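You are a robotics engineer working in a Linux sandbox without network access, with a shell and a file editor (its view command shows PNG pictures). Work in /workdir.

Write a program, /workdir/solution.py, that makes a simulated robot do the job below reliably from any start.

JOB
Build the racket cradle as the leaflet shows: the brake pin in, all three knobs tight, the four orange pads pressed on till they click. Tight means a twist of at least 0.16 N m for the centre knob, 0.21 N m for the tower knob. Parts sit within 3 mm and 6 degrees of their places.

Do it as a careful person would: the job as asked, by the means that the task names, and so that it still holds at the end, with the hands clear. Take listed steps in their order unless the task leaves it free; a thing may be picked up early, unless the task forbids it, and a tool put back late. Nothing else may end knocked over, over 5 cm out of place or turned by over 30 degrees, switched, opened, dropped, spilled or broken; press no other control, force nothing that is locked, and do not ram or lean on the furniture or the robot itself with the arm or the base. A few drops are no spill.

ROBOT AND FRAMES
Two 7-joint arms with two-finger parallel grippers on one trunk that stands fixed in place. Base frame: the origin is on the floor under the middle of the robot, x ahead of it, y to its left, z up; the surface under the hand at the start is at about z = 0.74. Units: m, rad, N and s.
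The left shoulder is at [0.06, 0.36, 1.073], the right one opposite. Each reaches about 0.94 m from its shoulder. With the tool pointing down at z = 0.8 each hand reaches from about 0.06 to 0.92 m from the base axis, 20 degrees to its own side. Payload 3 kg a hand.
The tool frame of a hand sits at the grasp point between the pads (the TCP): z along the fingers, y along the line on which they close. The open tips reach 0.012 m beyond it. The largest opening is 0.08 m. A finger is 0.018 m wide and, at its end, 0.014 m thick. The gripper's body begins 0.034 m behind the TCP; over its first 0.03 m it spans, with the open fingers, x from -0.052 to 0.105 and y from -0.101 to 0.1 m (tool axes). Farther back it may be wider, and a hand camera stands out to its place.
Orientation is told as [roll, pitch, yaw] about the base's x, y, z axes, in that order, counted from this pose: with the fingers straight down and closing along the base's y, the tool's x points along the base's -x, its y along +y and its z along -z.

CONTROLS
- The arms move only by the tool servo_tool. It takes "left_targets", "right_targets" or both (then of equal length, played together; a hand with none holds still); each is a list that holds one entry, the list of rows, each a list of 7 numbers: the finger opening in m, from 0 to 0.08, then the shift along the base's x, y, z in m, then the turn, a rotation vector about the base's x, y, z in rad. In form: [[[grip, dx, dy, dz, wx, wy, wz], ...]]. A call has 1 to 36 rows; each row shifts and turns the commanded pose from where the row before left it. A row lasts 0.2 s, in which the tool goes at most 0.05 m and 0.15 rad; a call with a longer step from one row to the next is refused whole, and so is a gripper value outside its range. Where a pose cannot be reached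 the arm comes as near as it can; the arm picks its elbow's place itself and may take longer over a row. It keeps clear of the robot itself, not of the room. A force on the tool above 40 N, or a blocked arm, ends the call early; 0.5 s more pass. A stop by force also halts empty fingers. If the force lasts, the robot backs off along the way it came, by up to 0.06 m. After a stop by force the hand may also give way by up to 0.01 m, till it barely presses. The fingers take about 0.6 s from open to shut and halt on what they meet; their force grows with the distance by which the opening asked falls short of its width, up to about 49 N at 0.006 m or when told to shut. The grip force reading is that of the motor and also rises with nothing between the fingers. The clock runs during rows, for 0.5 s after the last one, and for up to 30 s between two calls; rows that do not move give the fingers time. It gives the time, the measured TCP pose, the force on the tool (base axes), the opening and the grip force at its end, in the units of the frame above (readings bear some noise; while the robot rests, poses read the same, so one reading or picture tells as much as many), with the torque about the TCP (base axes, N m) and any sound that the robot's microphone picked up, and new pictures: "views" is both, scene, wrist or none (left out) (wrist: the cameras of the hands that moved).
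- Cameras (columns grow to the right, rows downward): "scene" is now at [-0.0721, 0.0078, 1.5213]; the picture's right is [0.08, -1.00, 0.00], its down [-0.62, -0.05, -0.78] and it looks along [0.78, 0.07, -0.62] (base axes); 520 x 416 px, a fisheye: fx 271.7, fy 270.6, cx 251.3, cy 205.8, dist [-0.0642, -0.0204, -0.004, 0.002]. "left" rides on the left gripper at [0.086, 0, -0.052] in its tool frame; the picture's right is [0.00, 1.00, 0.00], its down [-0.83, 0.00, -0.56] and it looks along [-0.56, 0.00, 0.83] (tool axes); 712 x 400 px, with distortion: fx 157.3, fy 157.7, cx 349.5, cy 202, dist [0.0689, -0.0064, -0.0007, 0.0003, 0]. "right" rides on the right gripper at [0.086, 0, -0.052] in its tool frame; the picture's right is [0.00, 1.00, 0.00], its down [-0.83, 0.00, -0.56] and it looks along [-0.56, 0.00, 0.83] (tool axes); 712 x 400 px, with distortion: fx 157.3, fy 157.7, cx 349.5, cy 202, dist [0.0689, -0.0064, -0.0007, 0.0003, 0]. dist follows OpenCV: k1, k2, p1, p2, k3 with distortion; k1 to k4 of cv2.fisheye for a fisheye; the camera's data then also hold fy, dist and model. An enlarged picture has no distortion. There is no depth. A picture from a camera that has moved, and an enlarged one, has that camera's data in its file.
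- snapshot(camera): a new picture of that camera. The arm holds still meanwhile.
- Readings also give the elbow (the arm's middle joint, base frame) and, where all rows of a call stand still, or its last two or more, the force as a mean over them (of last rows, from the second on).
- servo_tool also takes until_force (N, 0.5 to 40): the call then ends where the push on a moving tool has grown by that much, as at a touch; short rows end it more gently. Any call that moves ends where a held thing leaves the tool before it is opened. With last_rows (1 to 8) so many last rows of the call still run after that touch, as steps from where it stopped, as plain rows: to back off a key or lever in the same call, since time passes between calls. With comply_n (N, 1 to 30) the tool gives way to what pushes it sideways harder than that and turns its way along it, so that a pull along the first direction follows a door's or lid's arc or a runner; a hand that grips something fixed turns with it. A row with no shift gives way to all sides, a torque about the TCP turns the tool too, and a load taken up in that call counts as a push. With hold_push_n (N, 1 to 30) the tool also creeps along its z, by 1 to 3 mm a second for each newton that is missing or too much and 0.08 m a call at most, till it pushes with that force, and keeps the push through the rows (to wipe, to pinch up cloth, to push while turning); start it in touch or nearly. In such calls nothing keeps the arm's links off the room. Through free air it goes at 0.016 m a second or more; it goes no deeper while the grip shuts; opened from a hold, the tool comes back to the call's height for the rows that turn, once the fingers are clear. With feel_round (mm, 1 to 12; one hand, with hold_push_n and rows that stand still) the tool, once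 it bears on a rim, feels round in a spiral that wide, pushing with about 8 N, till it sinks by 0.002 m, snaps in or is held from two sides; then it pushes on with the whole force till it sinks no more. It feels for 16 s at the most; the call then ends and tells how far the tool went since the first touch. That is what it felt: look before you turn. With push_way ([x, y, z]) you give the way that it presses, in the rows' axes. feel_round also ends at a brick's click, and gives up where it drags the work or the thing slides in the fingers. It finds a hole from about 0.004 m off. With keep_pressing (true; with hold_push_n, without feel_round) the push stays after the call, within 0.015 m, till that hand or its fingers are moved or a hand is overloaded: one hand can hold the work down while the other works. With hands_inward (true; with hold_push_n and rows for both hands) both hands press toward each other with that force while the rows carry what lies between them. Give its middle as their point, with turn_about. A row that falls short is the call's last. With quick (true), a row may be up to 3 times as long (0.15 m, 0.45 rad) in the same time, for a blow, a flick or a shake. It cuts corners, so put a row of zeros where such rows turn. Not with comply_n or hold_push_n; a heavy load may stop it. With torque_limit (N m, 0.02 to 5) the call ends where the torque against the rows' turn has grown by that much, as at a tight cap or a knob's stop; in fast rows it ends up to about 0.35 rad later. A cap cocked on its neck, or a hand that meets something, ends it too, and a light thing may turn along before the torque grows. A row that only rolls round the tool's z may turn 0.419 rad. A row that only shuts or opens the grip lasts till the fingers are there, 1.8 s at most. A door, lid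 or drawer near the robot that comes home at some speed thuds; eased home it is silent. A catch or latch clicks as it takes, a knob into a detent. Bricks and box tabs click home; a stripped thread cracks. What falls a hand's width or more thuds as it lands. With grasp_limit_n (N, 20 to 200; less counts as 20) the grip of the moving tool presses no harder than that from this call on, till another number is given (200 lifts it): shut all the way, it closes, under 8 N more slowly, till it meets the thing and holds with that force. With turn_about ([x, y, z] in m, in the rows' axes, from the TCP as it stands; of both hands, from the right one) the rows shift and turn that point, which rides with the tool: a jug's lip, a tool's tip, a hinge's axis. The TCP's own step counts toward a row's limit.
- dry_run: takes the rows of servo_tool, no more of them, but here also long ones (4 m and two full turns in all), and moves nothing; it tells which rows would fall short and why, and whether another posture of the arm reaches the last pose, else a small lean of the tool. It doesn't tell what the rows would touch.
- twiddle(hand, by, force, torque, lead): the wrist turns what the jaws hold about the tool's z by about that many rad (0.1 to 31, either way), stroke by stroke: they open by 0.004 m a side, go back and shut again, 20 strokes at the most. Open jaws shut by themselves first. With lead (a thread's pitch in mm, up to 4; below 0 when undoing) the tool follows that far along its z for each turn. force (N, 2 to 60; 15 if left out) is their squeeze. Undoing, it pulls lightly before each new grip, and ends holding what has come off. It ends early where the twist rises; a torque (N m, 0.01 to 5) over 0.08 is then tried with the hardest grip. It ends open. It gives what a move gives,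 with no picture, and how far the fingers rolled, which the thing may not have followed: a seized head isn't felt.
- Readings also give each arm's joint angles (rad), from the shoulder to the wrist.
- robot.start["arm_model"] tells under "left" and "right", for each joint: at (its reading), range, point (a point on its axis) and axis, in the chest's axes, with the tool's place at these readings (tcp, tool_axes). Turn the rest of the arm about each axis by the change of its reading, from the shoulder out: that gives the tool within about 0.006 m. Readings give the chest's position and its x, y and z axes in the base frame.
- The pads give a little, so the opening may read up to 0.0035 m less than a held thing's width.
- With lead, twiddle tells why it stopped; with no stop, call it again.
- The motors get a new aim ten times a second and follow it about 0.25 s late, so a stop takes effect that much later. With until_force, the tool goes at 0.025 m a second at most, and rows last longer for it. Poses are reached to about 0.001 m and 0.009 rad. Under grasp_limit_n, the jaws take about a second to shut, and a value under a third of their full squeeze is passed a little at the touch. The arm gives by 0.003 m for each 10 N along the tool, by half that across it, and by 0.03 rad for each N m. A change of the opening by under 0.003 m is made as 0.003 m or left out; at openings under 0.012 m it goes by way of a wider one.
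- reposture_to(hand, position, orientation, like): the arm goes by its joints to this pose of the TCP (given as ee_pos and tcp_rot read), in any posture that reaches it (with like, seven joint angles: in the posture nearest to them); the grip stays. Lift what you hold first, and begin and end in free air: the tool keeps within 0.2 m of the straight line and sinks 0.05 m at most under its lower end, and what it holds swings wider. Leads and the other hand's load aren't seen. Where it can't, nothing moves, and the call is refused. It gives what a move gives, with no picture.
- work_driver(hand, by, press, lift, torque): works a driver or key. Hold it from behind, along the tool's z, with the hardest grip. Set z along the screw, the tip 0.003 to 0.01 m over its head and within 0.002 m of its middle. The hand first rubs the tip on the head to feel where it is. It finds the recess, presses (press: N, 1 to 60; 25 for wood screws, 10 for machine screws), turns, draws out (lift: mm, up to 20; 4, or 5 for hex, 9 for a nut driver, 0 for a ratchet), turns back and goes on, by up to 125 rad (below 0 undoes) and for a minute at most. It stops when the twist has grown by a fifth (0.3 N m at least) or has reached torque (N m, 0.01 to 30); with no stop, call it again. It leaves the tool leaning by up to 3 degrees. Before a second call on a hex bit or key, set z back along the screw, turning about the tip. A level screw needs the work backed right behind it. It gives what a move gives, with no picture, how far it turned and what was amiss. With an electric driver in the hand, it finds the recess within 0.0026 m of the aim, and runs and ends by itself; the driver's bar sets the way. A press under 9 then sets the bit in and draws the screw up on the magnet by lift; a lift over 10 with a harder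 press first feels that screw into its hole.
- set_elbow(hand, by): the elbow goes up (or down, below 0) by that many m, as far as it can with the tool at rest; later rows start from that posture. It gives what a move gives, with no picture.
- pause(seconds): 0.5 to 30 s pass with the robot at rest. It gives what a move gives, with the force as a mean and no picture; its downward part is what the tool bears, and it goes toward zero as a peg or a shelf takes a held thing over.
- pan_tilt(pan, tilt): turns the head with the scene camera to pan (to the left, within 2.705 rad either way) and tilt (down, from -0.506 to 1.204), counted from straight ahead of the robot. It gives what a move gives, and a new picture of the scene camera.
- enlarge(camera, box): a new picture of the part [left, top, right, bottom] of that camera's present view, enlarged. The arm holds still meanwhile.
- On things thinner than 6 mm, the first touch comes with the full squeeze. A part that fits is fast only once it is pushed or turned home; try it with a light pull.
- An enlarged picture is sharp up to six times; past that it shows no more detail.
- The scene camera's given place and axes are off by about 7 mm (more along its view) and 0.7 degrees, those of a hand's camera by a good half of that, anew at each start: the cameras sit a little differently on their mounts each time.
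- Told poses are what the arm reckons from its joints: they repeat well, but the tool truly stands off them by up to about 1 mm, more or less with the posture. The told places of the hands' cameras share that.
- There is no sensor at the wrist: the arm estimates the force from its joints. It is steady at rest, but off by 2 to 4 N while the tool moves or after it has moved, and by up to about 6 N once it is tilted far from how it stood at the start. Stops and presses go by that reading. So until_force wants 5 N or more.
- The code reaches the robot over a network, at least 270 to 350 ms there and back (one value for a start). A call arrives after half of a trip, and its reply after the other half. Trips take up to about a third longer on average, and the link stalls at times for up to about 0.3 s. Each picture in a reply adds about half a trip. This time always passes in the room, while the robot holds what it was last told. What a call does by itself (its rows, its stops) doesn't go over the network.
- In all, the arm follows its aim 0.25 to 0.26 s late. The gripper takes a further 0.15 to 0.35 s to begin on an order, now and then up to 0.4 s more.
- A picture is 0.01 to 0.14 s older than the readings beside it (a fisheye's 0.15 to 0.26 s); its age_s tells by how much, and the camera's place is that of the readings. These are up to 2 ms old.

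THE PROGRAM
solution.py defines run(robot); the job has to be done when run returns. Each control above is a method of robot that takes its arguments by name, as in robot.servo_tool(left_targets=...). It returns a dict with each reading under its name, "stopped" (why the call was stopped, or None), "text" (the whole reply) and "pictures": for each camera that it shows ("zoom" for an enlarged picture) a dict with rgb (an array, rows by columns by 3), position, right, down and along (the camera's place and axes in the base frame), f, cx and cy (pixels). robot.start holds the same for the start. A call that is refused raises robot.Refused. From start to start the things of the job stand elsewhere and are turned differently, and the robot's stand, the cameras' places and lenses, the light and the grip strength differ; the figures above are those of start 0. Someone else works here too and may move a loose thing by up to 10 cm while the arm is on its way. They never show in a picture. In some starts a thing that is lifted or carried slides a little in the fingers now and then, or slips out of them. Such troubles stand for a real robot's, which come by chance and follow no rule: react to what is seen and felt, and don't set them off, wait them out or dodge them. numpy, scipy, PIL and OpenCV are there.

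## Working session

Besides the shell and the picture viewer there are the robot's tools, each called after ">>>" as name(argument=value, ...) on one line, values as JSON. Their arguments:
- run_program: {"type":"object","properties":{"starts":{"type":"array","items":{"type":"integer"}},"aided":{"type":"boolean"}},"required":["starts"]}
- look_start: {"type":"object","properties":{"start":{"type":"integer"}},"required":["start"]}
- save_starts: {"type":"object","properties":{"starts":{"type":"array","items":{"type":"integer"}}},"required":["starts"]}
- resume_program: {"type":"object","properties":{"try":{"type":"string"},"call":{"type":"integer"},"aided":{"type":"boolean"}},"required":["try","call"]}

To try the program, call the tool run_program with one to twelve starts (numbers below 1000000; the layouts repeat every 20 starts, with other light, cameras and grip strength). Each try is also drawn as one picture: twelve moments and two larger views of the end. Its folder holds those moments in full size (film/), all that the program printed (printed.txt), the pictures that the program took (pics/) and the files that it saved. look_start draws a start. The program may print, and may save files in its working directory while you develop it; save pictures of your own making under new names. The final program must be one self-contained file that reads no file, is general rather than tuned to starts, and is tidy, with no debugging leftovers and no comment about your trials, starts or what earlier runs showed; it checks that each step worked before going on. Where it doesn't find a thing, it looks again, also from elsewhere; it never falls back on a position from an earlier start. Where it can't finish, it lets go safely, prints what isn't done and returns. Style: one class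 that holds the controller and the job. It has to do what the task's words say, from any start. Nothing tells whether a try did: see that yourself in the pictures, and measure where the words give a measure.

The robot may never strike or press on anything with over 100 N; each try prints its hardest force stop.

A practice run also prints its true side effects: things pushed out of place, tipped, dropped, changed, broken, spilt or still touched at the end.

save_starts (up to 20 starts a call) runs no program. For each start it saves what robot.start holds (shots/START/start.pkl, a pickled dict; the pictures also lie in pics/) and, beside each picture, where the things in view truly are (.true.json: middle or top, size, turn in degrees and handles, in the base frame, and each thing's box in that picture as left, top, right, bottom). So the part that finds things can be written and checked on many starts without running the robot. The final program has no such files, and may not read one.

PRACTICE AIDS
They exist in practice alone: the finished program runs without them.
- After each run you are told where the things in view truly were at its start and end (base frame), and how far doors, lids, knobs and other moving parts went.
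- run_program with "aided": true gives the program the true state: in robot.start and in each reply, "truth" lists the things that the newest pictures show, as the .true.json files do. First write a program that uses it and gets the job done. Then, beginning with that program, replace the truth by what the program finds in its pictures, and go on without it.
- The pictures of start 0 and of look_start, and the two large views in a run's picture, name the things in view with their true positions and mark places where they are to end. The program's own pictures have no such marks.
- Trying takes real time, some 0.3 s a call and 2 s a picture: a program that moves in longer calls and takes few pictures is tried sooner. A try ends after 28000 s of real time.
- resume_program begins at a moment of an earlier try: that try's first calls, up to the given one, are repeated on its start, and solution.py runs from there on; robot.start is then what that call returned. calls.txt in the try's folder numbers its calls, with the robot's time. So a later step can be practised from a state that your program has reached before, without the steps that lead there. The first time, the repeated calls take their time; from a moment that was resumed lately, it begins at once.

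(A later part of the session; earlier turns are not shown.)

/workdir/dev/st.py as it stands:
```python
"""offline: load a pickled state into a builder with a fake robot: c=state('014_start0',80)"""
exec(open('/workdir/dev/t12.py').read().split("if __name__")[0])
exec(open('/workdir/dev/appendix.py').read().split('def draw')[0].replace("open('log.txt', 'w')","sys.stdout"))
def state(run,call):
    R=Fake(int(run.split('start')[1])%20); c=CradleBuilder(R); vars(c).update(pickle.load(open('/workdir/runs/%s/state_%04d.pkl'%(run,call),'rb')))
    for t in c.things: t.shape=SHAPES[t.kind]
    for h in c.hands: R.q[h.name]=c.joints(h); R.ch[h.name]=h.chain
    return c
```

>>> run_program(starts=[100,101,102,103,104,105,106,107,108,109,110,111])

```text
start 100: the program ran to its end; ended at 1989 s after 857 calls; force stops 0; side effects: none; picture: runs/036_start100/film.png
truly, at the start (base frame, m): cradle base middle [0.436, 0.152, 0.78], turned 160.0 degrees; thrust ring middle [0.53, -0.251, 0.752], turned -79.0 degrees; turntable bar middle [0.664, 0.1, 0.79], turned -96.0 degrees; brake pin middle [0.364, -0.248, 0.757], turned -17.0 degrees; tower block middle [0.382, -0.336, 0.773], turned 118.0 degrees; shoulder arm middle [0.57, 0.423, 0.776], turned 2.0 degrees; head support middle [0.353, 0.478, 0.775], turned 69.0 degrees; tower block middle [0.468, -0.322, 0.773], turned 57.0 degrees; shoulder arm middle [0.455, 0.419, 0.776], turned 2.0 degrees; head support middle [0.36, 0.365, 0.775], turned -88.0 degrees; centre knob middle [0.602, -0.19, 0.757], turned 90.0 degrees; tower knob middle [0.455, -0.205, 0.757], turned 90.0 degrees; shoulder pad middle [0.482, -0.12, 0.752], turned -9.0 degrees; shoulder pad middle [0.531, -0.182,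 0.761], turned -109.0 degrees; tower knob middle [0.357, -0.187, 0.757], turned 65.0 degrees; shoulder pad middle [0.538, -0.33, 0.761], turned 127.0 degrees
truly, at the end (base frame, m): cradle base middle [0.436, 0.152, 0.78], turned 160.0 degrees; thrust ring middle [0.436, 0.151, 0.784], turned -76.0 degrees; turntable bar middle [0.437, 0.152, 0.839], turned -20.0 degrees; brake pin middle [0.384, 0.171, 0.793], turned 149.0 degrees; tower block middle [0.576, 0.1, 0.826], turned 160.0 degrees; shoulder arm middle [0.558, 0.107, 0.879], turned -19.0 degrees; head support middle [0.567, 0.104, 0.888], turned -19.0 degrees; tower block middle [0.297, 0.205, 0.826], turned -21.0 degrees; shoulder arm middle [0.316, 0.198, 0.879], turned 160.0 degrees; head support middle [0.306, 0.2, 0.888], turned 156.0 degrees; centre knob middle [0.436, 0.152, 0.81], turned -2.0 degrees; tower knob middle [0.287, 0.208, 0.882], turned 66.0 degrees; shoulder pad middle [0.554, 0.202, 0.905], turned 86.0 degrees; shoulder pad middle [0.379, 0.269, 0.905], turned -73.0 degrees; tower knob middle [0.587, 0.097, 0.882], turned 84.0 degrees; shoulder pad middle [0.496, 0.036, 0.905], turned 162.0 degrees
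The cradle is built.

start 101: the program ran to its end; ended at 2021 s after 818 calls; force stops 0; side effects: none; picture: runs/036_start101/film.png
truly, at the start (base frame, m): cradle base middle [0.577, 0.127, 0.78], turned 130.0 degrees; thrust ring middle [0.752, -0.205, 0.752], turned 90.0 degrees; turntable bar middle [0.775, 0.134, 0.79], turned -103.0 degrees; brake pin middle [0.537, -0.184, 0.757], turned -10.0 degrees; tower block middle [0.68, -0.149, 0.773], turned -90.0 degrees; shoulder arm middle [0.754, 0.459, 0.776], turned -1.0 degrees; head support middle [0.543, 0.518, 0.775], turned -91.0 degrees; tower block middle [0.596, -0.308, 0.773], turned -159.0 degrees; shoulder arm middle [0.639, 0.462, 0.776], turned -1.0 degrees; head support middle [0.541, 0.413, 0.775], turned -91.0 degrees; centre knob middle [0.691, -0.286, 0.757], turned 3.0 degrees; tower knob middle [0.521, -0.248, 0.757], turned -101.0 degrees; shoulder pad middle [0.528, -0.111, 0.761], turned -97.0 degrees; shoulder pad middle [0.622, -0.201, 0.761], turned -138.0 degrees; tower knob middle [0.759, -0.309, 0.757], turned 178.0 degrees; shoulder pad middle [0.529, -0.302, 0.761], turned 27.0 degrees
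truly, at the end (base frame, m): cradle base middle [0.576, 0.127, 0.78], turned 130.0 degrees; thrust ring middle [0.577, 0.127, 0.784], turned 129.0 degrees; turntable bar middle [0.577, 0.126, 0.839], turned -50.0 degrees; brake pin middle [0.542, 0.169, 0.793], turned 96.0 degrees; tower block middle [0.482, 0.24, 0.826], turned -51.0 degrees; shoulder arm middle [0.66, 0.027, 0.879], turned -50.0 degrees; head support middle [0.487, 0.234, 0.888], turned 126.0 degrees; tower block middle [0.672, 0.011, 0.826], turned 130.0 degrees; shoulder arm middle [0.494, 0.226, 0.879], turned 128.0 degrees; head support middle [0.666, 0.019, 0.888], turned -53.0 degrees; centre knob middle [0.576, 0.127, 0.81], turned -115.0 degrees; tower knob middle [0.475, 0.25, 0.882], turned -122.0 degrees; shoulder pad middle [0.585, 0.253, 0.905], turned -63.0 degrees; shoulder pad middle [0.57, -0.003, 0.905], turned -130.0 degrees; tower knob middle [0.679, 0.003, 0.882], turned -144.0 degrees; shoulder pad middle [0.705, 0.11, 0.905], turned 55.0 degrees
Setback: the right arm finds no way.
Setback: the right arm finds no way.
Setback: the right arm finds no way.
Setback: the right arm finds no way.
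Setback: the right arm finds no way.
Setback: the right arm finds no way.
Setback: the right arm finds no way.
Setback: the right arm finds no way.
Broke off: there were too many setbacks.
Setback: the right arm finds no way.
Setback: the right arm finds no way.
Setback: the right arm finds no way.
Setback: the right arm finds no way.
Setback: the right arm finds no way.
Setback: the right arm finds no way.
Setback: the right arm finds no way.
Setback: the right arm finds no way.
Broke off: there were too many setbacks.
Not done: pad.

start 102: the program ran to its end; ended at 2263 s after 879 calls; force stops 0; side effects: none; picture: runs/036_start102/film.png
truly, at the start (base frame, m): cradle base middle [0.55, 0.13, 0.78], turned 169.0 degrees; thrust ring middle [0.693, -0.256, 0.752], turned 87.0 degrees; turntable bar middle [0.722, 0.091, 0.79], turned 93.0 degrees; brake pin middle [0.689, -0.321, 0.776], turned 87.0 degrees; tower block middle [0.486, -0.264, 0.773], turned 87.0 degrees; shoulder arm middle [0.684, 0.452, 0.776], turned 7.0 degrees; head support middle [0.467, 0.48, 0.775], turned -83.0 degrees; tower block middle [0.629, -0.355, 0.773], turned -75.0 degrees; shoulder arm middle [0.57, 0.439, 0.776], turned 7.0 degrees; head support middle [0.48, 0.376, 0.775], turned -83.0 degrees; centre knob middle [0.697, -0.191, 0.757], turned 87.0 degrees; tower knob middle [0.538, -0.236, 0.757], turned -90.0 degrees; shoulder pad middle [0.556, -0.151, 0.761], turned 92.0 degrees; shoulder pad middle [0.459, -0.196, 0.761], turned -118.0 degrees; tower knob middle [0.519, -0.344, 0.757], turned 66.0 degrees; shoulder pad middle [0.62, -0.297, 0.761], turned 111.0 degrees
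truly, at the end (base frame, m): cradle base middle [0.55, 0.13, 0.78], turned 169.0 degrees; thrust ring middle [0.55, 0.13, 0.784], turned 91.0 degrees; turntable bar middle [0.55, 0.129, 0.839], turned 169.0 degrees; brake pin middle [0.496, 0.14, 0.793], turned 123.0 degrees; tower block middle [0.696, 0.1, 0.826], turned 169.0 degrees; shoulder arm middle [0.677, 0.104, 0.879], turned -12.0 degrees; head support middle [0.413, 0.156, 0.888], turned 165.0 degrees; tower block middle [0.405, 0.158, 0.826], turned -11.0 degrees; shoulder arm middle [0.424, 0.155, 0.879], turned 169.0 degrees; head support middle [0.687, 0.103, 0.888], turned -15.0 degrees; centre knob middle [0.55, 0.13, 0.81], turned -22.0 degrees; tower knob middle [0.393, 0.16, 0.882], turned -102.0 degrees; shoulder pad middle [0.475, 0.234, 0.905], turned 123.0 degrees; shoulder pad middle [0.441, 0.062, 0.905], turned -87.0 degrees; tower knob middle [0.707, 0.098, 0.882], turned 76.0 degrees; shoulder pad middle [0.661, 0.197, 0.905], turned 134.0 degrees
Setback: the block slipped out of the fingers.
Setback: the block slipped out of the fingers.
The cradle is built.

start 103: the program ran to its end; ended at 2003 s after 835 calls; force stops 0; side effects: none; picture: runs/036_start103/film.png
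truly, at the start (base frame, m): cradle base middle [0.668, 0.174, 0.78], turned -93.0 degrees; thrust ring middle [0.752, -0.205, 0.752], turned 90.0 degrees; turntable bar middle [0.807, 0.13, 0.79], turned -92.0 degrees; brake pin middle [0.517, -0.222, 0.757], turned 58.0 degrees; tower block middle [0.682, -0.139, 0.773], turned 105.0 degrees; shoulder arm middle [0.738, 0.464, 0.776], turned 6.0 degrees; head support middle [0.487, 0.569, 0.772], turned 115.0 degrees; tower block middle [0.67, -0.305, 0.773], turned 99.0 degrees; shoulder arm middle [0.624, 0.453, 0.776], turned 6.0 degrees; head support middle [0.536, 0.4, 0.775], turned 113.0 degrees; centre knob middle [0.761, -0.136, 0.757], turned -65.0 degrees; tower knob middle [0.605, -0.155, 0.757], turned 90.0 degrees; shoulder pad middle [0.548, -0.118, 0.761], turned -175.0 degrees; shoulder pad middle [0.6, -0.292, 0.761], turned -58.0 degrees; tower knob middle [0.534, -0.282, 0.757], turned -48.0 degrees; shoulder pad middle [0.637, -0.205, 0.761], turned 137.0 degrees
truly, at the end (base frame, m): cradle base middle [0.668, 0.174, 0.78], turned -93.0 degrees; thrust ring middle [0.669, 0.175, 0.784], turned 140.0 degrees; turntable bar middle [0.668, 0.175, 0.839], turned -93.0 degrees; brake pin middle [0.666, 0.119, 0.792], turned 95.0 degrees; tower block middle [0.677, 0.323, 0.826], turned -92.0 degrees; shoulder arm middle [0.662, 0.046, 0.879], turned -93.0 degrees; head support middle [0.661, 0.036, 0.888], turned -94.0 degrees; tower block middle [0.661, 0.027, 0.826], turned 87.0 degrees; shoulder arm middle [0.675, 0.304, 0.879], turned 87.0 degrees; head support middle [0.675, 0.314, 0.888], turned 84.0 degrees; centre knob middle [0.668, 0.174, 0.81], turned -62.0 degrees; tower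 knob middle [0.677, 0.335, 0.882], turned 65.0 degrees; shoulder pad middle [0.761, 0.265, 0.905], turned -147.0 degrees; shoulder pad middle [0.576, 0.086, 0.906], turned -29.0 degrees; tower knob middle [0.66, 0.015, 0.882], turned -36.0 degrees; shoulder pad middle [0.586, 0.273, 0.905], turned 161.0 degrees
The cradle is built.

start 104: the program ran to its end; ended at 2069 s after 869 calls; force stops 0; side effects: none; picture: runs/036_start104/film.png
truly, at the start (base frame, m): cradle base middle [0.441, 0.172, 0.78], turned -149.0 degrees; thrust ring middle [0.602, -0.255, 0.752], turned 90.0 degrees; turntable bar middle [0.656, 0.099, 0.79], turned -79.0 degrees; brake pin middle [0.569, -0.329, 0.772], turned 149.0 degrees; tower block middle [0.536, -0.237, 0.773], turned 43.0 degrees; shoulder arm middle [0.57, 0.455, 0.776], turned 1.0 degrees; head support middle [0.357, 0.503, 0.775], turned -89.0 degrees; tower block middle [0.53, -0.309, 0.773], turned -91.0 degrees; shoulder arm middle [0.455, 0.452, 0.776], turned 1.0 degrees; head support middle [0.359, 0.398, 0.775], turned -89.0 degrees; centre knob middle [0.602, -0.19, 0.757], turned 90.0 degrees; tower knob middle [0.455, -0.205, 0.757], turned 90.0 degrees; shoulder pad middle [0.57, -0.135, 0.753], turned 47.0 degrees; shoulder pad middle [0.406, -0.242, 0.761], turned -166.0 degrees; tower knob middle [0.455, -0.305, 0.757], turned 90.0 degrees; shoulder pad middle [0.383, -0.281, 0.761], turned 90.0 degrees
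truly, at the end (base frame, m): cradle base middle [0.441, 0.172, 0.78], turned -149.0 degrees; thrust ring middle [0.441, 0.173, 0.784], turned 107.0 degrees; turntable bar middle [0.441, 0.172, 0.839], turned -149.0 degrees; brake pin middle [0.394, 0.143, 0.792], turned 39.0 degrees; tower block middle [0.314, 0.095, 0.826], turned 30.0 degrees; shoulder arm middle [0.552, 0.239, 0.879], turned 30.0 degrees; head support middle [0.561, 0.244, 0.888], turned 27.0 degrees; tower block middle [0.569, 0.248, 0.826], turned -149.0 degrees; shoulder arm middle [0.33, 0.106, 0.879], turned -150.0 degrees; head support middle [0.322, 0.1, 0.888], turned -153.0 degrees; centre knob middle [0.441, 0.172, 0.81], turned 75.0 degrees; tower knob middle [0.579, 0.253, 0.882], turned 103.0 degrees; shoulder pad middle [0.317, 0.199, 0.906], turned 34.0 degrees; shoulder pad middle [0.566, 0.145, 0.905], turned -151.0 degrees; tower knob middle [0.304, 0.09, 0.882], turned 114.0 degrees; shoulder pad middle [0.478, 0.298, 0.906], turned 140.0 degrees
Setback: the right arm finds no way.
The cradle is built.

start 105: the program ran to its end; ended at 1973 s after 814 calls; force stops 0; side effects: none; picture: runs/036_start105/film.png
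truly, at the start (base frame, m): cradle base middle [0.426, 0.144, 0.78], turned 128.0 degrees; thrust ring middle [0.583, -0.217, 0.752], turned -159.0 degrees; turntable bar middle [0.639, 0.141, 0.79], turned -96.0 degrees; brake pin middle [0.418, -0.158, 0.757], turned -69.0 degrees; tower block middle [0.53, -0.149, 0.773], turned -90.0 degrees; shoulder arm middle [0.61, 0.49, 0.776], turned 176.0 degrees; head support middle [0.393, 0.523, 0.775], turned -95.0 degrees; tower block middle [0.548, -0.305, 0.773], turned 32.0 degrees; shoulder arm middle [0.486, 0.568, 0.776], turned -12.0 degrees; head support middle [0.471, 0.392, 0.775], turned 60.0 degrees; centre knob middle [0.602, -0.14, 0.757], turned 90.0 degrees; tower knob middle [0.364, -0.273, 0.757], turned -29.0 degrees; shoulder pad middle [0.364, -0.115, 0.761], turned -79.0 degrees; shoulder pad middle [0.478, -0.251, 0.761], turned 0.0 degrees; tower knob middle [0.418, -0.257, 0.757], turned 0.0 degrees; shoulder pad middle [0.49, -0.207, 0.761], turned 175.0 degrees
truly, at the end (base frame, m): cradle base middle [0.425, 0.145, 0.78], turned 128.0 degrees; thrust ring middle [0.425, 0.145, 0.784], turned -151.0 degrees; turntable bar middle [0.425, 0.145, 0.839], turned -52.0 degrees; brake pin middle [0.391, 0.188, 0.792], turned -75.0 degrees; tower block middle [0.516, 0.028, 0.826], turned -54.0 degrees; shoulder arm middle [0.345, 0.248, 0.879], turned 128.0 degrees; head support middle [0.339, 0.256, 0.888], turned 126.0 degrees; tower block middle [0.333, 0.262, 0.826], turned 128.0 degrees; shoulder arm middle [0.505, 0.044, 0.879], turned -55.0 degrees; head support middle [0.511, 0.035, 0.888], turned -55.0 degrees; centre knob middle [0.425, 0.145, 0.81], turned 81.0 degrees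; tower knob middle [0.523, 0.019, 0.882], turned -74.0 degrees; shoulder pad middle [0.413, 0.022, 0.906], turned -68.0 degrees; shoulder pad middle [0.436, 0.274, 0.905], turned 34.0 degrees; tower knob middle [0.326, 0.271, 0.882], turned 18.0 degrees; shoulder pad middle [0.297, 0.166, 0.906], turned -141.0 degrees
The cradle is built.

start 106: the program ran to its end; ended at 2003 s after 848 calls; force stops 0; side effects: none; picture: runs/036_start106/film.png
truly, at the start (base frame, m): cradle base middle [0.481, 0.207, 0.78], turned -108.0 degrees; thrust ring middle [0.581, -0.29, 0.752], turned -56.0 degrees; turntable bar middle [0.69, 0.131, 0.79], turned 78.0 degrees; brake pin middle [0.422, -0.144, 0.757], turned -78.0 degrees; tower block middle [0.581, -0.144, 0.773], turned 73.0 degrees; shoulder arm middle [0.646, 0.478, 0.776], turned -2.0 degrees; head support middle [0.375, 0.582, 0.767], turned 67.0 degrees; tower block middle [0.576, -0.212, 0.773], turned -16.0 degrees; shoulder arm middle [0.531, 0.482, 0.776], turned -2.0 degrees; head support middle [0.437, 0.498, 0.775], turned 54.0 degrees; centre knob middle [0.641, -0.143, 0.757], turned 88.0 degrees; tower knob middle [0.509, -0.198, 0.757], turned 34.0 degrees; shoulder pad middle [0.515, -0.101, 0.761], turned -146.0 degrees; shoulder pad middle [0.448, -0.192, 0.761], turned 174.0 degrees; tower knob middle [0.491, -0.254, 0.757], turned 88.0 degrees; shoulder pad middle [0.408, -0.211, 0.761], turned 0.0 degrees
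truly, at the end (base frame, m): cradle base middle [0.481, 0.207, 0.78], turned -108.0 degrees; thrust ring middle [0.481, 0.207, 0.784], turned -60.0 degrees; turntable bar middle [0.481, 0.207, 0.839], turned 72.0 degrees; brake pin middle [0.465, 0.154, 0.792], turned -83.0 degrees; tower block middle [0.527, 0.349, 0.826], turned 72.0 degrees; shoulder arm middle [0.441, 0.084, 0.879], turned -108.0 degrees; head support middle [0.438, 0.074, 0.888], turned -111.0 degrees; tower block middle [0.435, 0.066, 0.826], turned 70.0 degrees; shoulder arm middle [0.522, 0.33, 0.879], turned 71.0 degrees; head support middle [0.524, 0.34, 0.888], turned 69.0 degrees; centre knob middle [0.481, 0.207, 0.81], turned 114.0 degrees; tower knob middle [0.531, 0.359, 0.882], turned 60.0 degrees; shoulder pad middle [0.593, 0.268, 0.905], turned -124.0 degrees; shoulder pad middle [0.427, 0.325, 0.906], turned -168.0 degrees; tower knob middle [0.432, 0.055, 0.882], turned 59.0 degrees; shoulder pad middle [0.367, 0.144, 0.906], turned 21.0 degrees
Setback: the fingers met something on their way to the ring.
The cradle is built.

start 107: the program ran to its end; ended at 2161 s after 880 calls; force stops 0; side effects: none; picture: runs/036_start107/film.png
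truly, at the start (base frame, m): cradle base middle [0.565, 0.022, 0.78], turned -68.0 degrees; thrust ring middle [0.752, -0.255, 0.752], turned 90.0 degrees; turntable bar middle [0.768, 0.093, 0.79], turned 70.0 degrees; brake pin middle [0.55, -0.198, 0.757], turned -2.0 degrees; tower block middle [0.669, -0.247, 0.773], turned 162.0 degrees; shoulder arm middle [0.722, 0.432, 0.776], turned -4.0 degrees; head support middle [0.514, 0.499, 0.775], turned -94.0 degrees; tower block middle [0.704, -0.348, 0.773], turned 174.0 degrees; shoulder arm middle [0.607, 0.44, 0.776], turned -4.0 degrees; head support middle [0.507, 0.395, 0.775], turned -94.0 degrees; centre knob middle [0.752, -0.19, 0.757], turned 90.0 degrees; tower knob middle [0.77, -0.349, 0.757], turned 99.0 degrees; shoulder pad middle [0.462, -0.12, 0.752], turned 37.0 degrees; shoulder pad middle [0.512, -0.197, 0.761], turned -9.0 degrees; tower knob middle [0.596, -0.266, 0.757], turned -17.0 degrees; shoulder pad middle [0.511, -0.307, 0.761], turned -62.0 degrees
truly, at the end (base frame, m): cradle base middle [0.565, 0.022, 0.78], turned -68.0 degrees; thrust ring middle [0.565, 0.021, 0.784], turned 113.0 degrees; turntable bar middle [0.565, 0.021, 0.839], turned 112.0 degrees; brake pin middle [0.586, -0.03, 0.793], turned -13.0 degrees; tower block middle [0.621, -0.118, 0.826], turned 111.0 degrees; shoulder arm middle [0.613, -0.099, 0.879], turned -70.0 degrees; head support middle [0.513, 0.151, 0.888], turned 108.0 degrees; tower block middle [0.51, 0.16, 0.826], turned -68.0 degrees; shoulder arm middle [0.517, 0.141, 0.879], turned 111.0 degrees; head support middle [0.618, -0.109, 0.888], turned -72.0 degrees; centre knob middle [0.565, 0.022, 0.81], turned -1.0 degrees; tower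 knob middle [0.624, -0.128, 0.882], turned 122.0 degrees; shoulder pad middle [0.684, -0.036, 0.905], turned 90.0 degrees; shoulder pad middle [0.519, -0.096, 0.905], turned -2.0 degrees; tower knob middle [0.506, 0.17, 0.882], turned 21.0 degrees; shoulder pad middle [0.448, 0.077, 0.905], turned -29.0 degrees
Setback: the pin has moved.
The cradle is built.

start 108: the program ran to its end; ended at 2165 s after 874 calls; force stops 0; side effects: none; picture: runs/036_start108/film.png
truly, at the start (base frame, m): cradle base middle [0.462, 0.007, 0.78], turned 15.0 degrees; thrust ring middle [0.588, -0.252, 0.752], turned 0.0 degrees; turntable bar middle [0.634, 0.058, 0.79], turned -86.0 degrees; brake pin middle [0.465, -0.354, 0.757], turned 164.0 degrees; tower block middle [0.516, -0.232, 0.773], turned 126.0 degrees; shoulder arm middle [0.582, 0.452, 0.776], turned -2.0 degrees; head support middle [0.389, 0.525, 0.775], turned -99.0 degrees; tower block middle [0.53, -0.309, 0.773], turned -90.0 degrees; shoulder arm middle [0.467, 0.457, 0.776], turned -2.0 degrees; head support middle [0.368, 0.41, 0.775], turned -92.0 degrees; centre knob middle [0.602, -0.19, 0.757], turned 90.0 degrees; tower knob middle [0.435, -0.197, 0.757], turned 172.0 degrees; shoulder pad middle [0.503, -0.153, 0.761], turned 38.0 degrees; shoulder pad middle [0.485, -0.305, 0.761], turned -121.0 degrees; tower knob middle [0.582, -0.356, 0.757], turned -120.0 degrees; shoulder pad middle [0.383, -0.281, 0.761], turned 90.0 degrees
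truly, at the end (base frame, m): cradle base middle [0.461, 0.007, 0.78], turned 15.0 degrees; thrust ring middle [0.461, 0.007, 0.784], turned 1.0 degrees; turntable bar middle [0.461, 0.007, 0.839], turned -165.0 degrees; brake pin middle [0.514, 0.02, 0.792], turned 23.0 degrees; tower block middle [0.605, 0.045, 0.826], turned -167.0 degrees; shoulder arm middle [0.586, 0.04, 0.879], turned 14.0 degrees; head support middle [0.596, 0.043, 0.888], turned 11.0 degrees; tower block middle [0.317, -0.029, 0.826], turned -164.0 degrees; shoulder arm middle [0.336, -0.025, 0.879], turned -165.0 degrees; head support middle [0.326, -0.028, 0.888], turned -169.0 degrees; centre knob middle [0.461, 0.007, 0.81], turned -28.0 degrees; tower knob middle [0.616, 0.048, 0.882], turned 153.0 degrees; shoulder pad middle [0.574, -0.054, 0.905], turned 42.0 degrees; shoulder pad middle [0.53, 0.116, 0.905], turned -86.0 degrees; tower knob middle [0.306, -0.033, 0.882], turned -102.0 degrees; shoulder pad middle [0.393, -0.101, 0.905], turned 97.0 degrees
Setback: the arm slipped out of the fingers.
The cradle is built.

start 109: the program ran to its end; ended at 2154 s after 933 calls; force stops 0; side effects: none; picture: runs/036_start109/film.png
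truly, at the start (base frame, m): cradle base middle [0.518, 0.03, 0.78], turned -91.0 degrees; thrust ring middle [0.702, -0.205, 0.752], turned 90.0 degrees; turntable bar middle [0.728, 0.119, 0.79], turned -80.0 degrees; brake pin middle [0.702, -0.27, 0.776], turned 90.0 degrees; tower block middle [0.638, -0.157, 0.773], turned 59.0 degrees; shoulder arm middle [0.711, 0.449, 0.776], turned 2.0 degrees; head support middle [0.488, 0.554, 0.775], turned -53.0 degrees; tower block middle [0.614, -0.303, 0.773], turned 106.0 degrees; shoulder arm middle [0.596, 0.445, 0.776], turned 2.0 degrees; head support middle [0.5, 0.426, 0.775], turned -48.0 degrees; centre knob middle [0.702, -0.14, 0.757], turned 90.0 degrees; tower knob middle [0.576, -0.156, 0.757], turned -35.0 degrees; shoulder pad middle [0.483, -0.127, 0.761], turned 90.0 degrees; shoulder pad middle [0.483, -0.179, 0.761], turned 90.0 degrees; tower knob middle [0.616, -0.233, 0.757], turned 102.0 degrees; shoulder pad middle [0.534, -0.215, 0.761], turned -89.0 degrees
truly, at the end (base frame, m): cradle base middle [0.518, 0.03, 0.78], turned -91.0 degrees; thrust ring middle [0.518, 0.031, 0.784], turned 103.0 degrees; turntable bar middle [0.518, 0.03, 0.839], turned -91.0 degrees; brake pin middle [0.517, -0.025, 0.793], turned 115.0 degrees; tower block middle [0.521, 0.179, 0.826], turned 89.0 degrees; shoulder arm middle [0.516, -0.1, 0.879], turned -92.0 degrees; head support middle [0.52, 0.17, 0.888], turned 86.0 degrees; tower block middle [0.517, -0.118, 0.826], turned 88.0 degrees; shoulder arm middle [0.521, 0.159, 0.879], turned 88.0 degrees; head support middle [0.517, -0.11, 0.888], turned -95.0 degrees; centre knob middle [0.518, 0.03, 0.81], turned 78.0 degrees; tower knob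 middle [0.516, -0.13, 0.882], turned -153.0 degrees; shoulder pad middle [0.608, 0.122, 0.906], turned 102.0 degrees; shoulder pad middle [0.605, -0.067, 0.905], turned 74.0 degrees; tower knob middle [0.521, 0.19, 0.882], turned 115.0 degrees; shoulder pad middle [0.429, -0.062, 0.905], turned -116.0 degrees
Setback: the arm slipped out of the fingers.
Setback: the support slipped out of the fingers.
The cradle is built.

start 110: the program ran to its end; ended at 1925 s after 820 calls; force stops 0; side effects: none; picture: runs/036_start110/film.png
truly, at the start (base frame, m): cradle base middle [0.431, 0.084, 0.78], turned -117.0 degrees; thrust ring middle [0.592, -0.223, 0.752], turned -90.0 degrees; turntable bar middle [0.627, 0.117, 0.79], turned -78.0 degrees; brake pin middle [0.541, -0.282, 0.756], turned -16.0 degrees; tower block middle [0.475, -0.144, 0.773], turned -91.0 degrees; shoulder arm middle [0.586, 0.487, 0.776], turned 7.0 degrees; head support middle [0.369, 0.515, 0.775], turned -83.0 degrees; tower block middle [0.517, -0.211, 0.773], turned 4.0 degrees; shoulder arm middle [0.472, 0.473, 0.776], turned 7.0 degrees; head support middle [0.387, 0.365, 0.775], turned -9.0 degrees; centre knob middle [0.602, -0.14, 0.757], turned 90.0 degrees; tower knob middle [0.38, -0.17, 0.757], turned -113.0 degrees; shoulder pad middle [0.483, -0.086, 0.753], turned -24.0 degrees; shoulder pad middle [0.438, -0.211, 0.761], turned 91.0 degrees; tower knob middle [0.455, -0.255, 0.757], turned 90.0 degrees; shoulder pad middle [0.498, -0.299, 0.761], turned -87.0 degrees
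truly, at the end (base frame, m): cradle base middle [0.43, 0.084, 0.78], turned -117.0 degrees; thrust ring middle [0.43, 0.084, 0.784], turned 6.0 degrees; turntable bar middle [0.43, 0.084, 0.839], turned -117.0 degrees; brake pin middle [0.406, 0.035, 0.792], turned -14.0 degrees; tower block middle [0.362, -0.049, 0.826], turned -117.0 degrees; shoulder arm middle [0.371, -0.031, 0.879], turned -117.0 degrees; head support middle [0.492, 0.208, 0.888], turned 64.0 degrees; tower block middle [0.497, 0.217, 0.826], turned 63.0 degrees; shoulder arm middle [0.488, 0.199, 0.879], turned 63.0 degrees; head support middle [0.367, -0.041, 0.888], turned -120.0 degrees; centre knob middle [0.43, 0.084, 0.81], turned -22.0 degrees; tower knob middle [0.502, 0.227, 0.882], turned -140.0 degrees; shoulder pad middle [0.465, -0.041, 0.905], turned 7.0 degrees; shoulder pad middle [0.55, 0.128, 0.905], turned 118.0 degrees; tower knob middle [0.357, -0.059, 0.882], turned 75.0 degrees; shoulder pad middle [0.309, 0.041, 0.905], turned -54.0 degrees
The cradle is built.

start 111: the program ran to its end; ended at 2142 s after 901 calls; force stops 0; side effects: none; picture: runs/036_start111/film.png
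truly, at the start (base frame, m): cradle base middle [0.597, 0.182, 0.78], turned -44.0 degrees; thrust ring middle [0.752, -0.205, 0.752], turned 90.0 degrees; turntable bar middle [0.81, 0.109, 0.79], turned -80.0 degrees; brake pin middle [0.69, -0.256, 0.757], turned -63.0 degrees; tower block middle [0.68, -0.149, 0.773], turned -90.0 degrees; shoulder arm middle [0.727, 0.478, 0.776], turned 8.0 degrees; head support middle [0.491, 0.611, 0.752], turned -171.0 degrees; tower block middle [0.547, -0.282, 0.773], turned -171.0 degrees; shoulder arm middle [0.613, 0.462, 0.776], turned 8.0 degrees; head support middle [0.524, 0.398, 0.775], turned -82.0 degrees; centre knob middle [0.732, -0.144, 0.757], turned -85.0 degrees; tower knob middle [0.623, -0.14, 0.757], turned -179.0 degrees; shoulder pad middle [0.473, -0.238, 0.753], turned 70.0 degrees; shoulder pad middle [0.58, -0.21, 0.761], turned -29.0 degrees; tower knob middle [0.631, -0.235, 0.757], turned 176.0 degrees; shoulder pad middle [0.609, -0.299, 0.761], turned -159.0 degrees
truly, at the end (base frame, m): cradle base middle [0.597, 0.182, 0.78], turned -44.0 degrees; thrust ring middle [0.597, 0.182, 0.784], turned 96.0 degrees; turntable bar middle [0.597, 0.183, 0.839], turned -45.0 degrees; brake pin middle [0.637, 0.144, 0.792], turned 106.0 degrees; tower block middle [0.49, 0.288, 0.826], turned -45.0 degrees; shoulder arm middle [0.689, 0.092, 0.879], turned -45.0 degrees; head support middle [0.697, 0.085, 0.888], turned -48.0 degrees; tower block middle [0.702, 0.079, 0.826], turned 135.0 degrees; shoulder arm middle [0.504, 0.273, 0.879], turned 136.0 degrees; head support middle [0.497, 0.281, 0.888], turned 133.0 degrees; centre knob middle [0.597, 0.182, 0.81], turned -120.0 degrees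; tower knob middle [0.483, 0.295, 0.882], turned -169.0 degrees; shoulder pad middle [0.726, 0.179, 0.906], turned 109.0 degrees; shoulder pad middle [0.468, 0.186, 0.905], turned -10.0 degrees; tower knob middle [0.711, 0.071, 0.882], turned 141.0 degrees; shoulder pad middle [0.602, 0.054, 0.906], turned -136.0 degrees
Setback: the fingers missed the ring.
Setback: the block slipped out of the fingers.
The cradle is built.
```

```bash
cd /workdir; ls runs/036_start101 | head; tail -50 runs/036_start101/calls.txt | cut -c1-260
```

```text
calls.txt
film
film.png
pics
printed.txt
solution.py
769 1926.4 s servo_tool
770 1928.8 s servo_tool
771 1930.2 s pause
772 1930.5 s enlarge
773 1933.4 s servo_tool
774 1934.8 s servo_tool
775 1939.2 s servo_tool
776 1940.9 s servo_tool
777 1943.4 s servo_tool
778 1944.7 s pause
779 1945.1 s enlarge
780 1947.4 s servo_tool
781 1948.8 s pause
782 1949.1 s enlarge
783 1953.2 s servo_tool
784 1955.0 s servo_tool
785 1956.3 s pause
786 1956.7 s enlarge
787 1959.4 s servo_tool
788 1960.8 s pause
789 1961.1 s enlarge
790 1965.7 s servo_tool
791 1967.0 s pause
792 1967.3 s enlarge
793 1970.2 s servo_tool
794 1972.1 s servo_tool
795 1974.1 s servo_tool
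796 1975.4 s pause
797 1975.9 s enlarge
798 1978.2 s servo_tool
799 1980.8 s servo_tool
800 1984.8 s reposture_to
801 1986.2 s pause
802 1986.6 s enlarge
803 1988.3 s servo_tool
804 1989.7 s pause
805 1990.1 s enlarge
806 1992.0 s servo_tool
807 1993.7 s servo_tool
808 1996.6 s servo_tool
809 1998.3 s servo_tool
810 1999.7 s servo_tool
811 2000.9 s servo_tool
812 2005.2 s reposture_to
813 2006.5 s pause
814 2006.9 s enlarge
815 2012.3 s servo_tool
816 2013.8 s servo_tool
817 2018.8 s servo_tool
818 2020.5 s servo_tool
```

View /workdir/runs/036_start101/film.png

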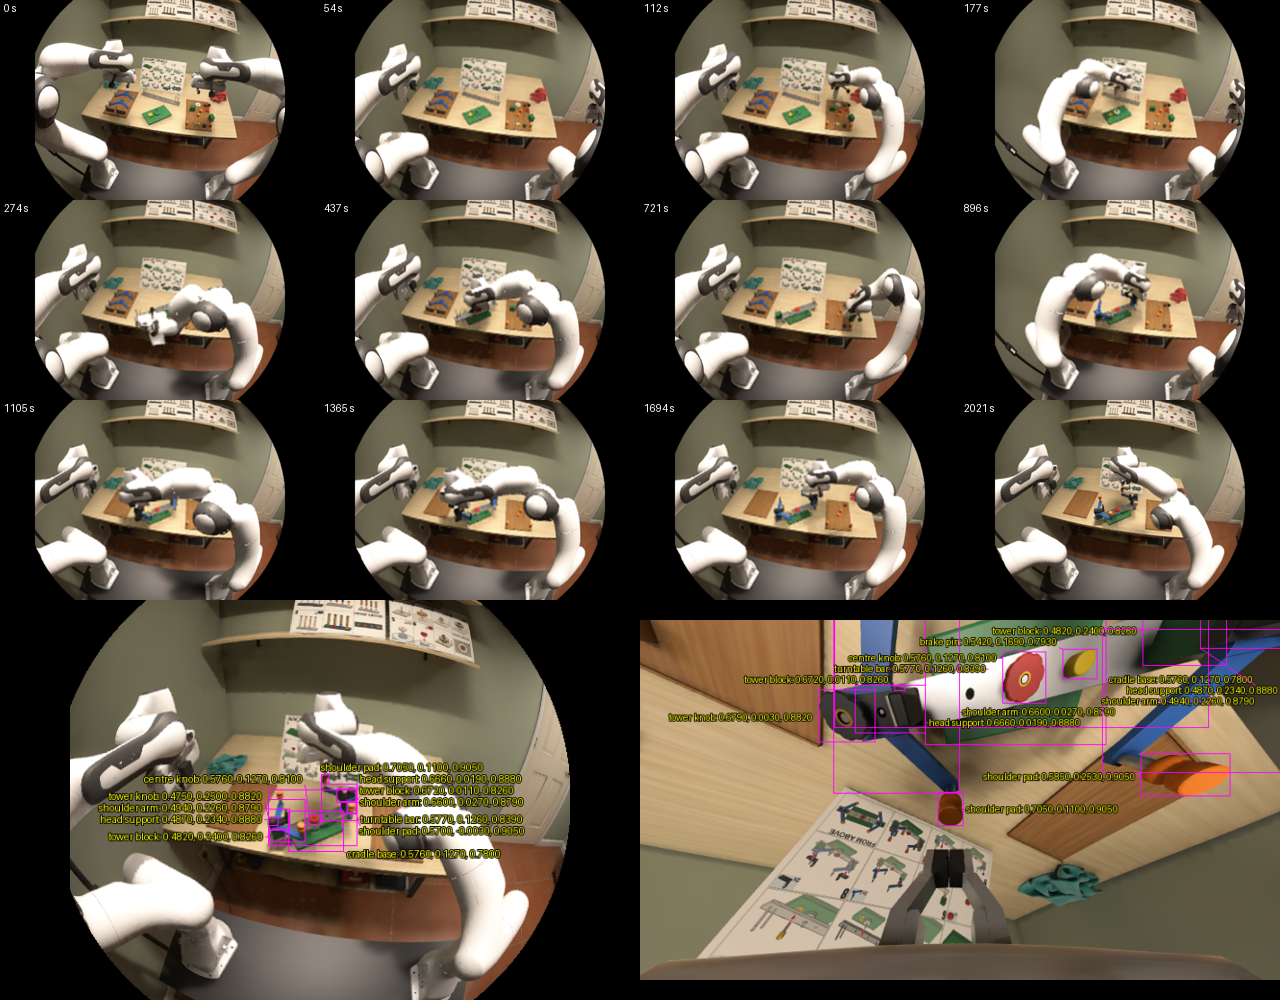

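```bash
cd /workdir; cat > solution.py <<'E'
import pickle
def run(robot):
    s = dict(robot.start)
    pickle.dump({k: v for k, v in s.items() if k != 'pictures'}, open('start.pkl', 'wb'))
    print({k: v for k, v in s.items() if k.startswith('right')})
    r = robot.snapshot(camera='scene')
E
sed -n 1,80p dev/sim.py
```

```text
"""offline planning simulation: sim.py layouts seeds [v] ; vision is stubbed, motion follows the IK"""
exec(open('/workdir/dev/st.py').read())
import collections, traceback
RNG=np.random.default_rng(0)
def slide(*a,**k): pass
def refine(views,thing,doubt,*a,**k): pass
def agreement(*a): return .8
def shown_share(*a): return .5
def detect(*a,**k): return []
def find_hole_end(*a): pass
def edge_support(*a): return 1,1
def rate(views,thing,things): thing.score=.8; return .8
def settle(views,thing,things,doubt=3):
    thing.true=getattr(thing,'true',thing.pose)
    thing.pose=shifted(turned(thing.true,RNG.normal(0,.004,3),centre(thing)),RNG.normal(0,.6,3)); thing.score=.8; return .8
class Robot(Fake):
    want=0; w={'left':80,'right':80}
    def servo_tool(s,**a):
        h='left' if 'left_targets' in a else 'right'; r=Fake.servo_tool(s,**a)
        r[h+'_gripper_width']=max(r[h+'_gripper_width'],s.want/1e3)
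        if a.get('until_force',0)>20: r['heard']='snap'
        return r
    def twiddle(s,hand,**a): return dict(s.reply(hand),text='torque asked for')
class Sim(CradleBuilder):
    verbose=False
    def note(s,*a):
        s.notes.append(' '.join(short(x) for x in a))
        if s.verbose: print('   ',s.notes[-1])
    def picture(s,hand,*a):
        s.pics+=1; return Record(screens=[None],pose=s.tool(hand)@hand.camera,f=500)
    def notice(s,*a):
        for t in s.loose(): t.score=.8
        if s.dropped: s.things.append(s.dropped); s.dropped=None
    def measure_grasp(s,hand,gauge=None):
        if gauge: return
        hand.grasp=shifted(hand.grasp,RNG.normal(0,.3,3)*(1,0,1))
        if s.step==s.drop_step and hand.held.kind!='bar':
            s.drop_step=None; p=hand.held; hand.held=None; s.robot.want=0
            a,b=p.pose[:3,3],s.tool(hand)[:3,3]; at=a+RNG.uniform(0,1)*(b-a); s.last_seen[p.kind].append(at)
            s.dropped=s.scatter(p,at,120,True); s.note('DROP',p); raise RuntimeError('dev slip')
    def height_over(s,part,*a):
        part.pose=part.carrier.pose@part.seat; CradleBuilder.height_over(s,part,*a); part.pose=part.carrier.pose@part.seat; return 0.0
    def scatter(s,p,at,far,tumble):
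        others=s.without(p); H=height_map(others); F=height_map([t for t in others if t.kind in TRAYS])
        for _ in range(500):
            d=RNG.normal(size=2); spot=at[:2]+unit(d)*far*np.sqrt(RNG.uniform())
            rests=[r for r,_ in p.shape.rests if p.kind!='pin' or abs(r[2,2])<.01]
            axes=rot(0,0,RNG.uniform(0,6.28))@rests[RNG.integers(len(rests))] if tumble else rot(0,0,RNG.uniform(-.5,.5))@p.pose[:3,:3]
            T=resting(p.shape,axes,spot,others); pts=apply(T,p.shape.skin)
            if overlap(widened(H,2),pts)<.5 and (pts[:,:2]>s.bounds[0]).all() and (pts[:,:2]<s.bounds[1]).all():
                p.pose=p.true=T; break
        p.score=.8; return p
    def grip(s,part,plan,*a,**k):
        s.robot.want=plan.grip.width
        if s.verbose: s.note('take',part,plan)
        return CradleBuilder.grip(s,part,plan,*a,**k)
    def let_go(s,hand,*a):
        s.robot.want=0; p=CradleBuilder.let_go(s,hand,*a)
        if apply(p.pose,p.shape.corners)[:,2].min()<TABLE+20 and p.kind!='pin':
            ups=np.vstack([r[2]@likenesses(p.kind)[:,:3,:3] for r,_ in p.shape.rests]); up=ups[(ups@p.pose[2,:3]).argmax()]
            p.pose=resting(p.shape,rot(*swing(p.pose[:3,:3]@up,UP))@p.pose[:3,:3],centre(p),s.without(p))
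        p.true=p.pose; return p
    def put_down(s,part,plan,*a,**k):
        s.note('put',part,plan.hand,plan.seat); s.puts+=1; return CradleBuilder.put_down(s,part,plan,*a,**k)
    def drag(s,part,plan):
        s.note('drag',part,plan); s.puts+=100; CradleBuilder.drag(s,part,plan); part.true=part.pose; s.robot.want=0
    def inspect(s,hand,part):
        if s.step==s.move_step:
            s.move_step=None; s.scatter(part,centre(part),100,False); s.note('MOVE',part)
        return CradleBuilder.inspect(s,hand,part)
    def mount(s,kind,*a):
        s.step=len(s.cradle)-1
        if s.verbose: print('step',s.step,kind)
        return CradleBuilder.mount(s,kind,*a)
    def survey(s): pass
    def square_up(s):
        for t in s.of('bar'): s.carry_along(t,turned(t.pose,RNG.choice([-.03,.03])*UP,t.pose[:3,3]))
        CradleBuilder.square_up(s)
    def turn_bar(s):
        if not getattr(s,'spun',0):
```

>>> resume_program(try="036_start101", call=818, aided=true)

```text
start 101: the program ran to its end; ended at 2021 s after 1 calls; force stops 0; side effects: none; picture: runs/037_start101/film.png
truly, at the start (base frame, m): cradle base middle [0.577, 0.127, 0.78], turned 130.0 degrees; thrust ring middle [0.752, -0.205, 0.752], turned 90.0 degrees; turntable bar middle [0.775, 0.134, 0.79], turned -103.0 degrees; brake pin middle [0.537, -0.184, 0.757], turned -10.0 degrees; tower block middle [0.68, -0.149, 0.773], turned -90.0 degrees; shoulder arm middle [0.754, 0.459, 0.776], turned -1.0 degrees; head support middle [0.543, 0.518, 0.775], turned -91.0 degrees; tower block middle [0.596, -0.308, 0.773], turned -159.0 degrees; shoulder arm middle [0.639, 0.462, 0.776], turned -1.0 degrees; head support middle [0.541, 0.413, 0.775], turned -91.0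 degrees; centre knob middle [0.691, -0.286, 0.757], turned 3.0 degrees; tower knob middle [0.521, -0.248, 0.757], turned -101.0 degrees; shoulder pad middle [0.528, -0.111, 0.761], turned -97.0 degrees; shoulder pad middle [0.622, -0.201, 0.761], turned -138.0 degrees; tower knob middle [0.759, -0.309, 0.757], turned 178.0 degrees; shoulder pad middle [0.529, -0.302, 0.761], turned 27.0 degrees
truly, at the end (base frame, m): cradle base middle [0.576, 0.127, 0.78], turned 130.0 degrees; thrust ring middle [0.577, 0.127, 0.784], turned 129.0 degrees; turntable bar middle [0.577, 0.126, 0.839], turned -50.0 degrees; brake pin middle [0.542, 0.169, 0.793], turned 96.0 degrees; tower block middle [0.482, 0.24, 0.826], turned -51.0 degrees; shoulder arm middle [0.66, 0.027, 0.879], turned -50.0 degrees; head support middle [0.487, 0.234, 0.888], turned 126.0 degrees; tower block middle [0.672, 0.011, 0.826], turned 130.0 degrees; shoulder arm middle [0.494, 0.226, 0.879], turned 128.0 degrees; head support middle [0.666, 0.019, 0.888], turned -53.0 degrees; centre knob middle [0.576, 0.127, 0.81], turned -115.0 degrees; tower knob middle [0.475, 0.25, 0.882], turned -122.0 degrees; shoulder pad middle [0.585, 0.253, 0.905], turned -63.0 degrees; shoulder pad middle [0.57, -0.003, 0.905], turned -130.0 degrees; tower knob middle [0.679, 0.003, 0.882], turned -144.0 degrees; shoulder pad middle [0.705, 0.11, 0.905], turned 55.0 degrees
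{'right_ee_pos': [0.7054, 0.1102, 0.9703], 'right_tcp_rot': [0.002, 0.002, 0.525], 'right_force': [2.4, 0.1, 0.3], 'right_torque': [-0.06, 0.21, -0.01], 'right_gripper_width': 0.0006, 'right_grip_force': 0.1, 'right_joint angles': [0.702, 1.126, -0.223, 0.56, 0.206, 1.47, 0.059], 'right_elbow': [0.316, -0.1671, 1.1361], "right joints allow a turn about the tool's z of": [2.094, -3.84]}
```

```bash
cd /workdir; sed -n 80,140p dev/sim.py; cat dev/st.py
```

```text
        if not getattr(s,'spun',0):
            s.spun=1; t,=s.of('bar'); t.pose=turned(t.pose,RNG.uniform(-.4,.4)*UP,t.pose[:3,3])
        CradleBuilder.turn_bar(s)
        if abs(s.askew(*s.of('bar')))>.025: print('bar not turned back')
def make(layout,seed):
    global RNG; RNG=np.random.default_rng(seed*100+layout)
    f=sorted(glob.glob('/workdir/runs/02[34]_start%d/state_*.pkl'%layout))[0]
    R=Robot(layout); c=Sim(R); vars(c).update(pickle.load(open(f,'rb')))
    for t in c.things: t.shape=SHAPES[t.kind]
    for h in c.hands: R.q[h.name]=c.joints(h); R.ch[h.name]=h.chain; c.readings.update(R.reply(h.name))
    fresh=Sim(R)
    for h,g in zip(c.hands,fresh.hands): h.home=g.home; [setattr(h,k,v) for k,v in vars(g).items() if not hasattr(h,k)]
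    c.bounds[1,1]=np.clip(c.bounds[0,1]+1330,c.bounds[1,1]-30,c.bounds[1,1]+120)
    if layout==17 and c.of('leaflet')[0].pose[0,3]<500: c.of('leaflet')[0].pose=frame((700,-100,740))
    c.cradle=[c.base]; c.notes=[]; c.pics=c.puts=0; c.step=-1; c.dropped=None
    c.move_step=RNG.integers(16) if seed else None; c.drop_step=RNG.integers(16) if seed%2==0 and seed else None
    c.absent=[k for k in PARTS for _ in range(SHAPES[k].count-len(c.of(k)))]
    for k in c.absent: c.things.append(c.scatter(thing_of(k,np.eye(4)),centre(c.of(TRAYS[k not in TIPPING])[0]),130,False))
    return c
def one(a):
    global print
    import builtins
    c=make(*a); t=time.process_time(); out=[]
    print=lambda *x: (out.append(' '.join(map(str,x))),Sim.verbose and builtins.print(*x))
    try: c.build()
    except Exception: out.append(traceback.format_exc()[-600:])
    print=builtins.print
    ok=out[-1]=='The cradle is built.'; cnt=collections.Counter(o.replace('; trying again','').split('. Not done')[0] for o in out if 'dev slip' not in o and o!='The cradle is built.')
    return ok,'%d/%d %s cpu%.0f calls%s puts%d %s %s %s'%(*a,'ok' if ok else 'FAIL@%d'%c.step,time.process_time()-t,c.robot.n,c.puts,c.absent or '',dict(cnt) or '','' if ok else [n for n in c.notes if n[:4] in('MOVE','DROP')])
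if __name__=='__main__':
    rng=lambda s:[i for a in s.split(',') for i in (range(int(a.split('-')[0]),int(a.split('-')[-1])+1))]
    jobs=[tuple(map(int,a.split('/'))) for a in sys.argv[1].split(',')] if '/' in sys.argv[1] else [(l,s) for s in rng(sys.argv[2]) for l in rng(sys.argv[1])]; Sim.verbose='v' in sys.argv[3:]
    import multiprocessing as mp
    res=[]
    for ok,line in (map(one,jobs) if len(jobs)==1 else mp.Pool(2).imap(one,jobs)):
        res.append(ok)
        if not('q' in sys.argv[3:] and ok and '{' not in line): print(line[:420],flush=True)
    print(sum(res),'of',len(res))
"""offline: load a pickled state into a builder with a fake robot: c=state('014_start0',80)"""
exec(open('/workdir/dev/t12.py').read().split("if __name__")[0])
exec(open('/workdir/dev/appendix.py').read().split('def draw')[0].replace("open('log.txt', 'w')","sys.stdout"))
def state(run,call):
    R=Fake(int(run.split('start')[1])%20); c=CradleBuilder(R); vars(c).update(pickle.load(open('/workdir/runs/%s/state_%04d.pkl'%(run,call),'rb')))
    for t in c.things: t.shape=SHAPES[t.kind]
    for h in c.hands: R.q[h.name]=c.joints(h); R.ch[h.name]=h.chain
    return c
```

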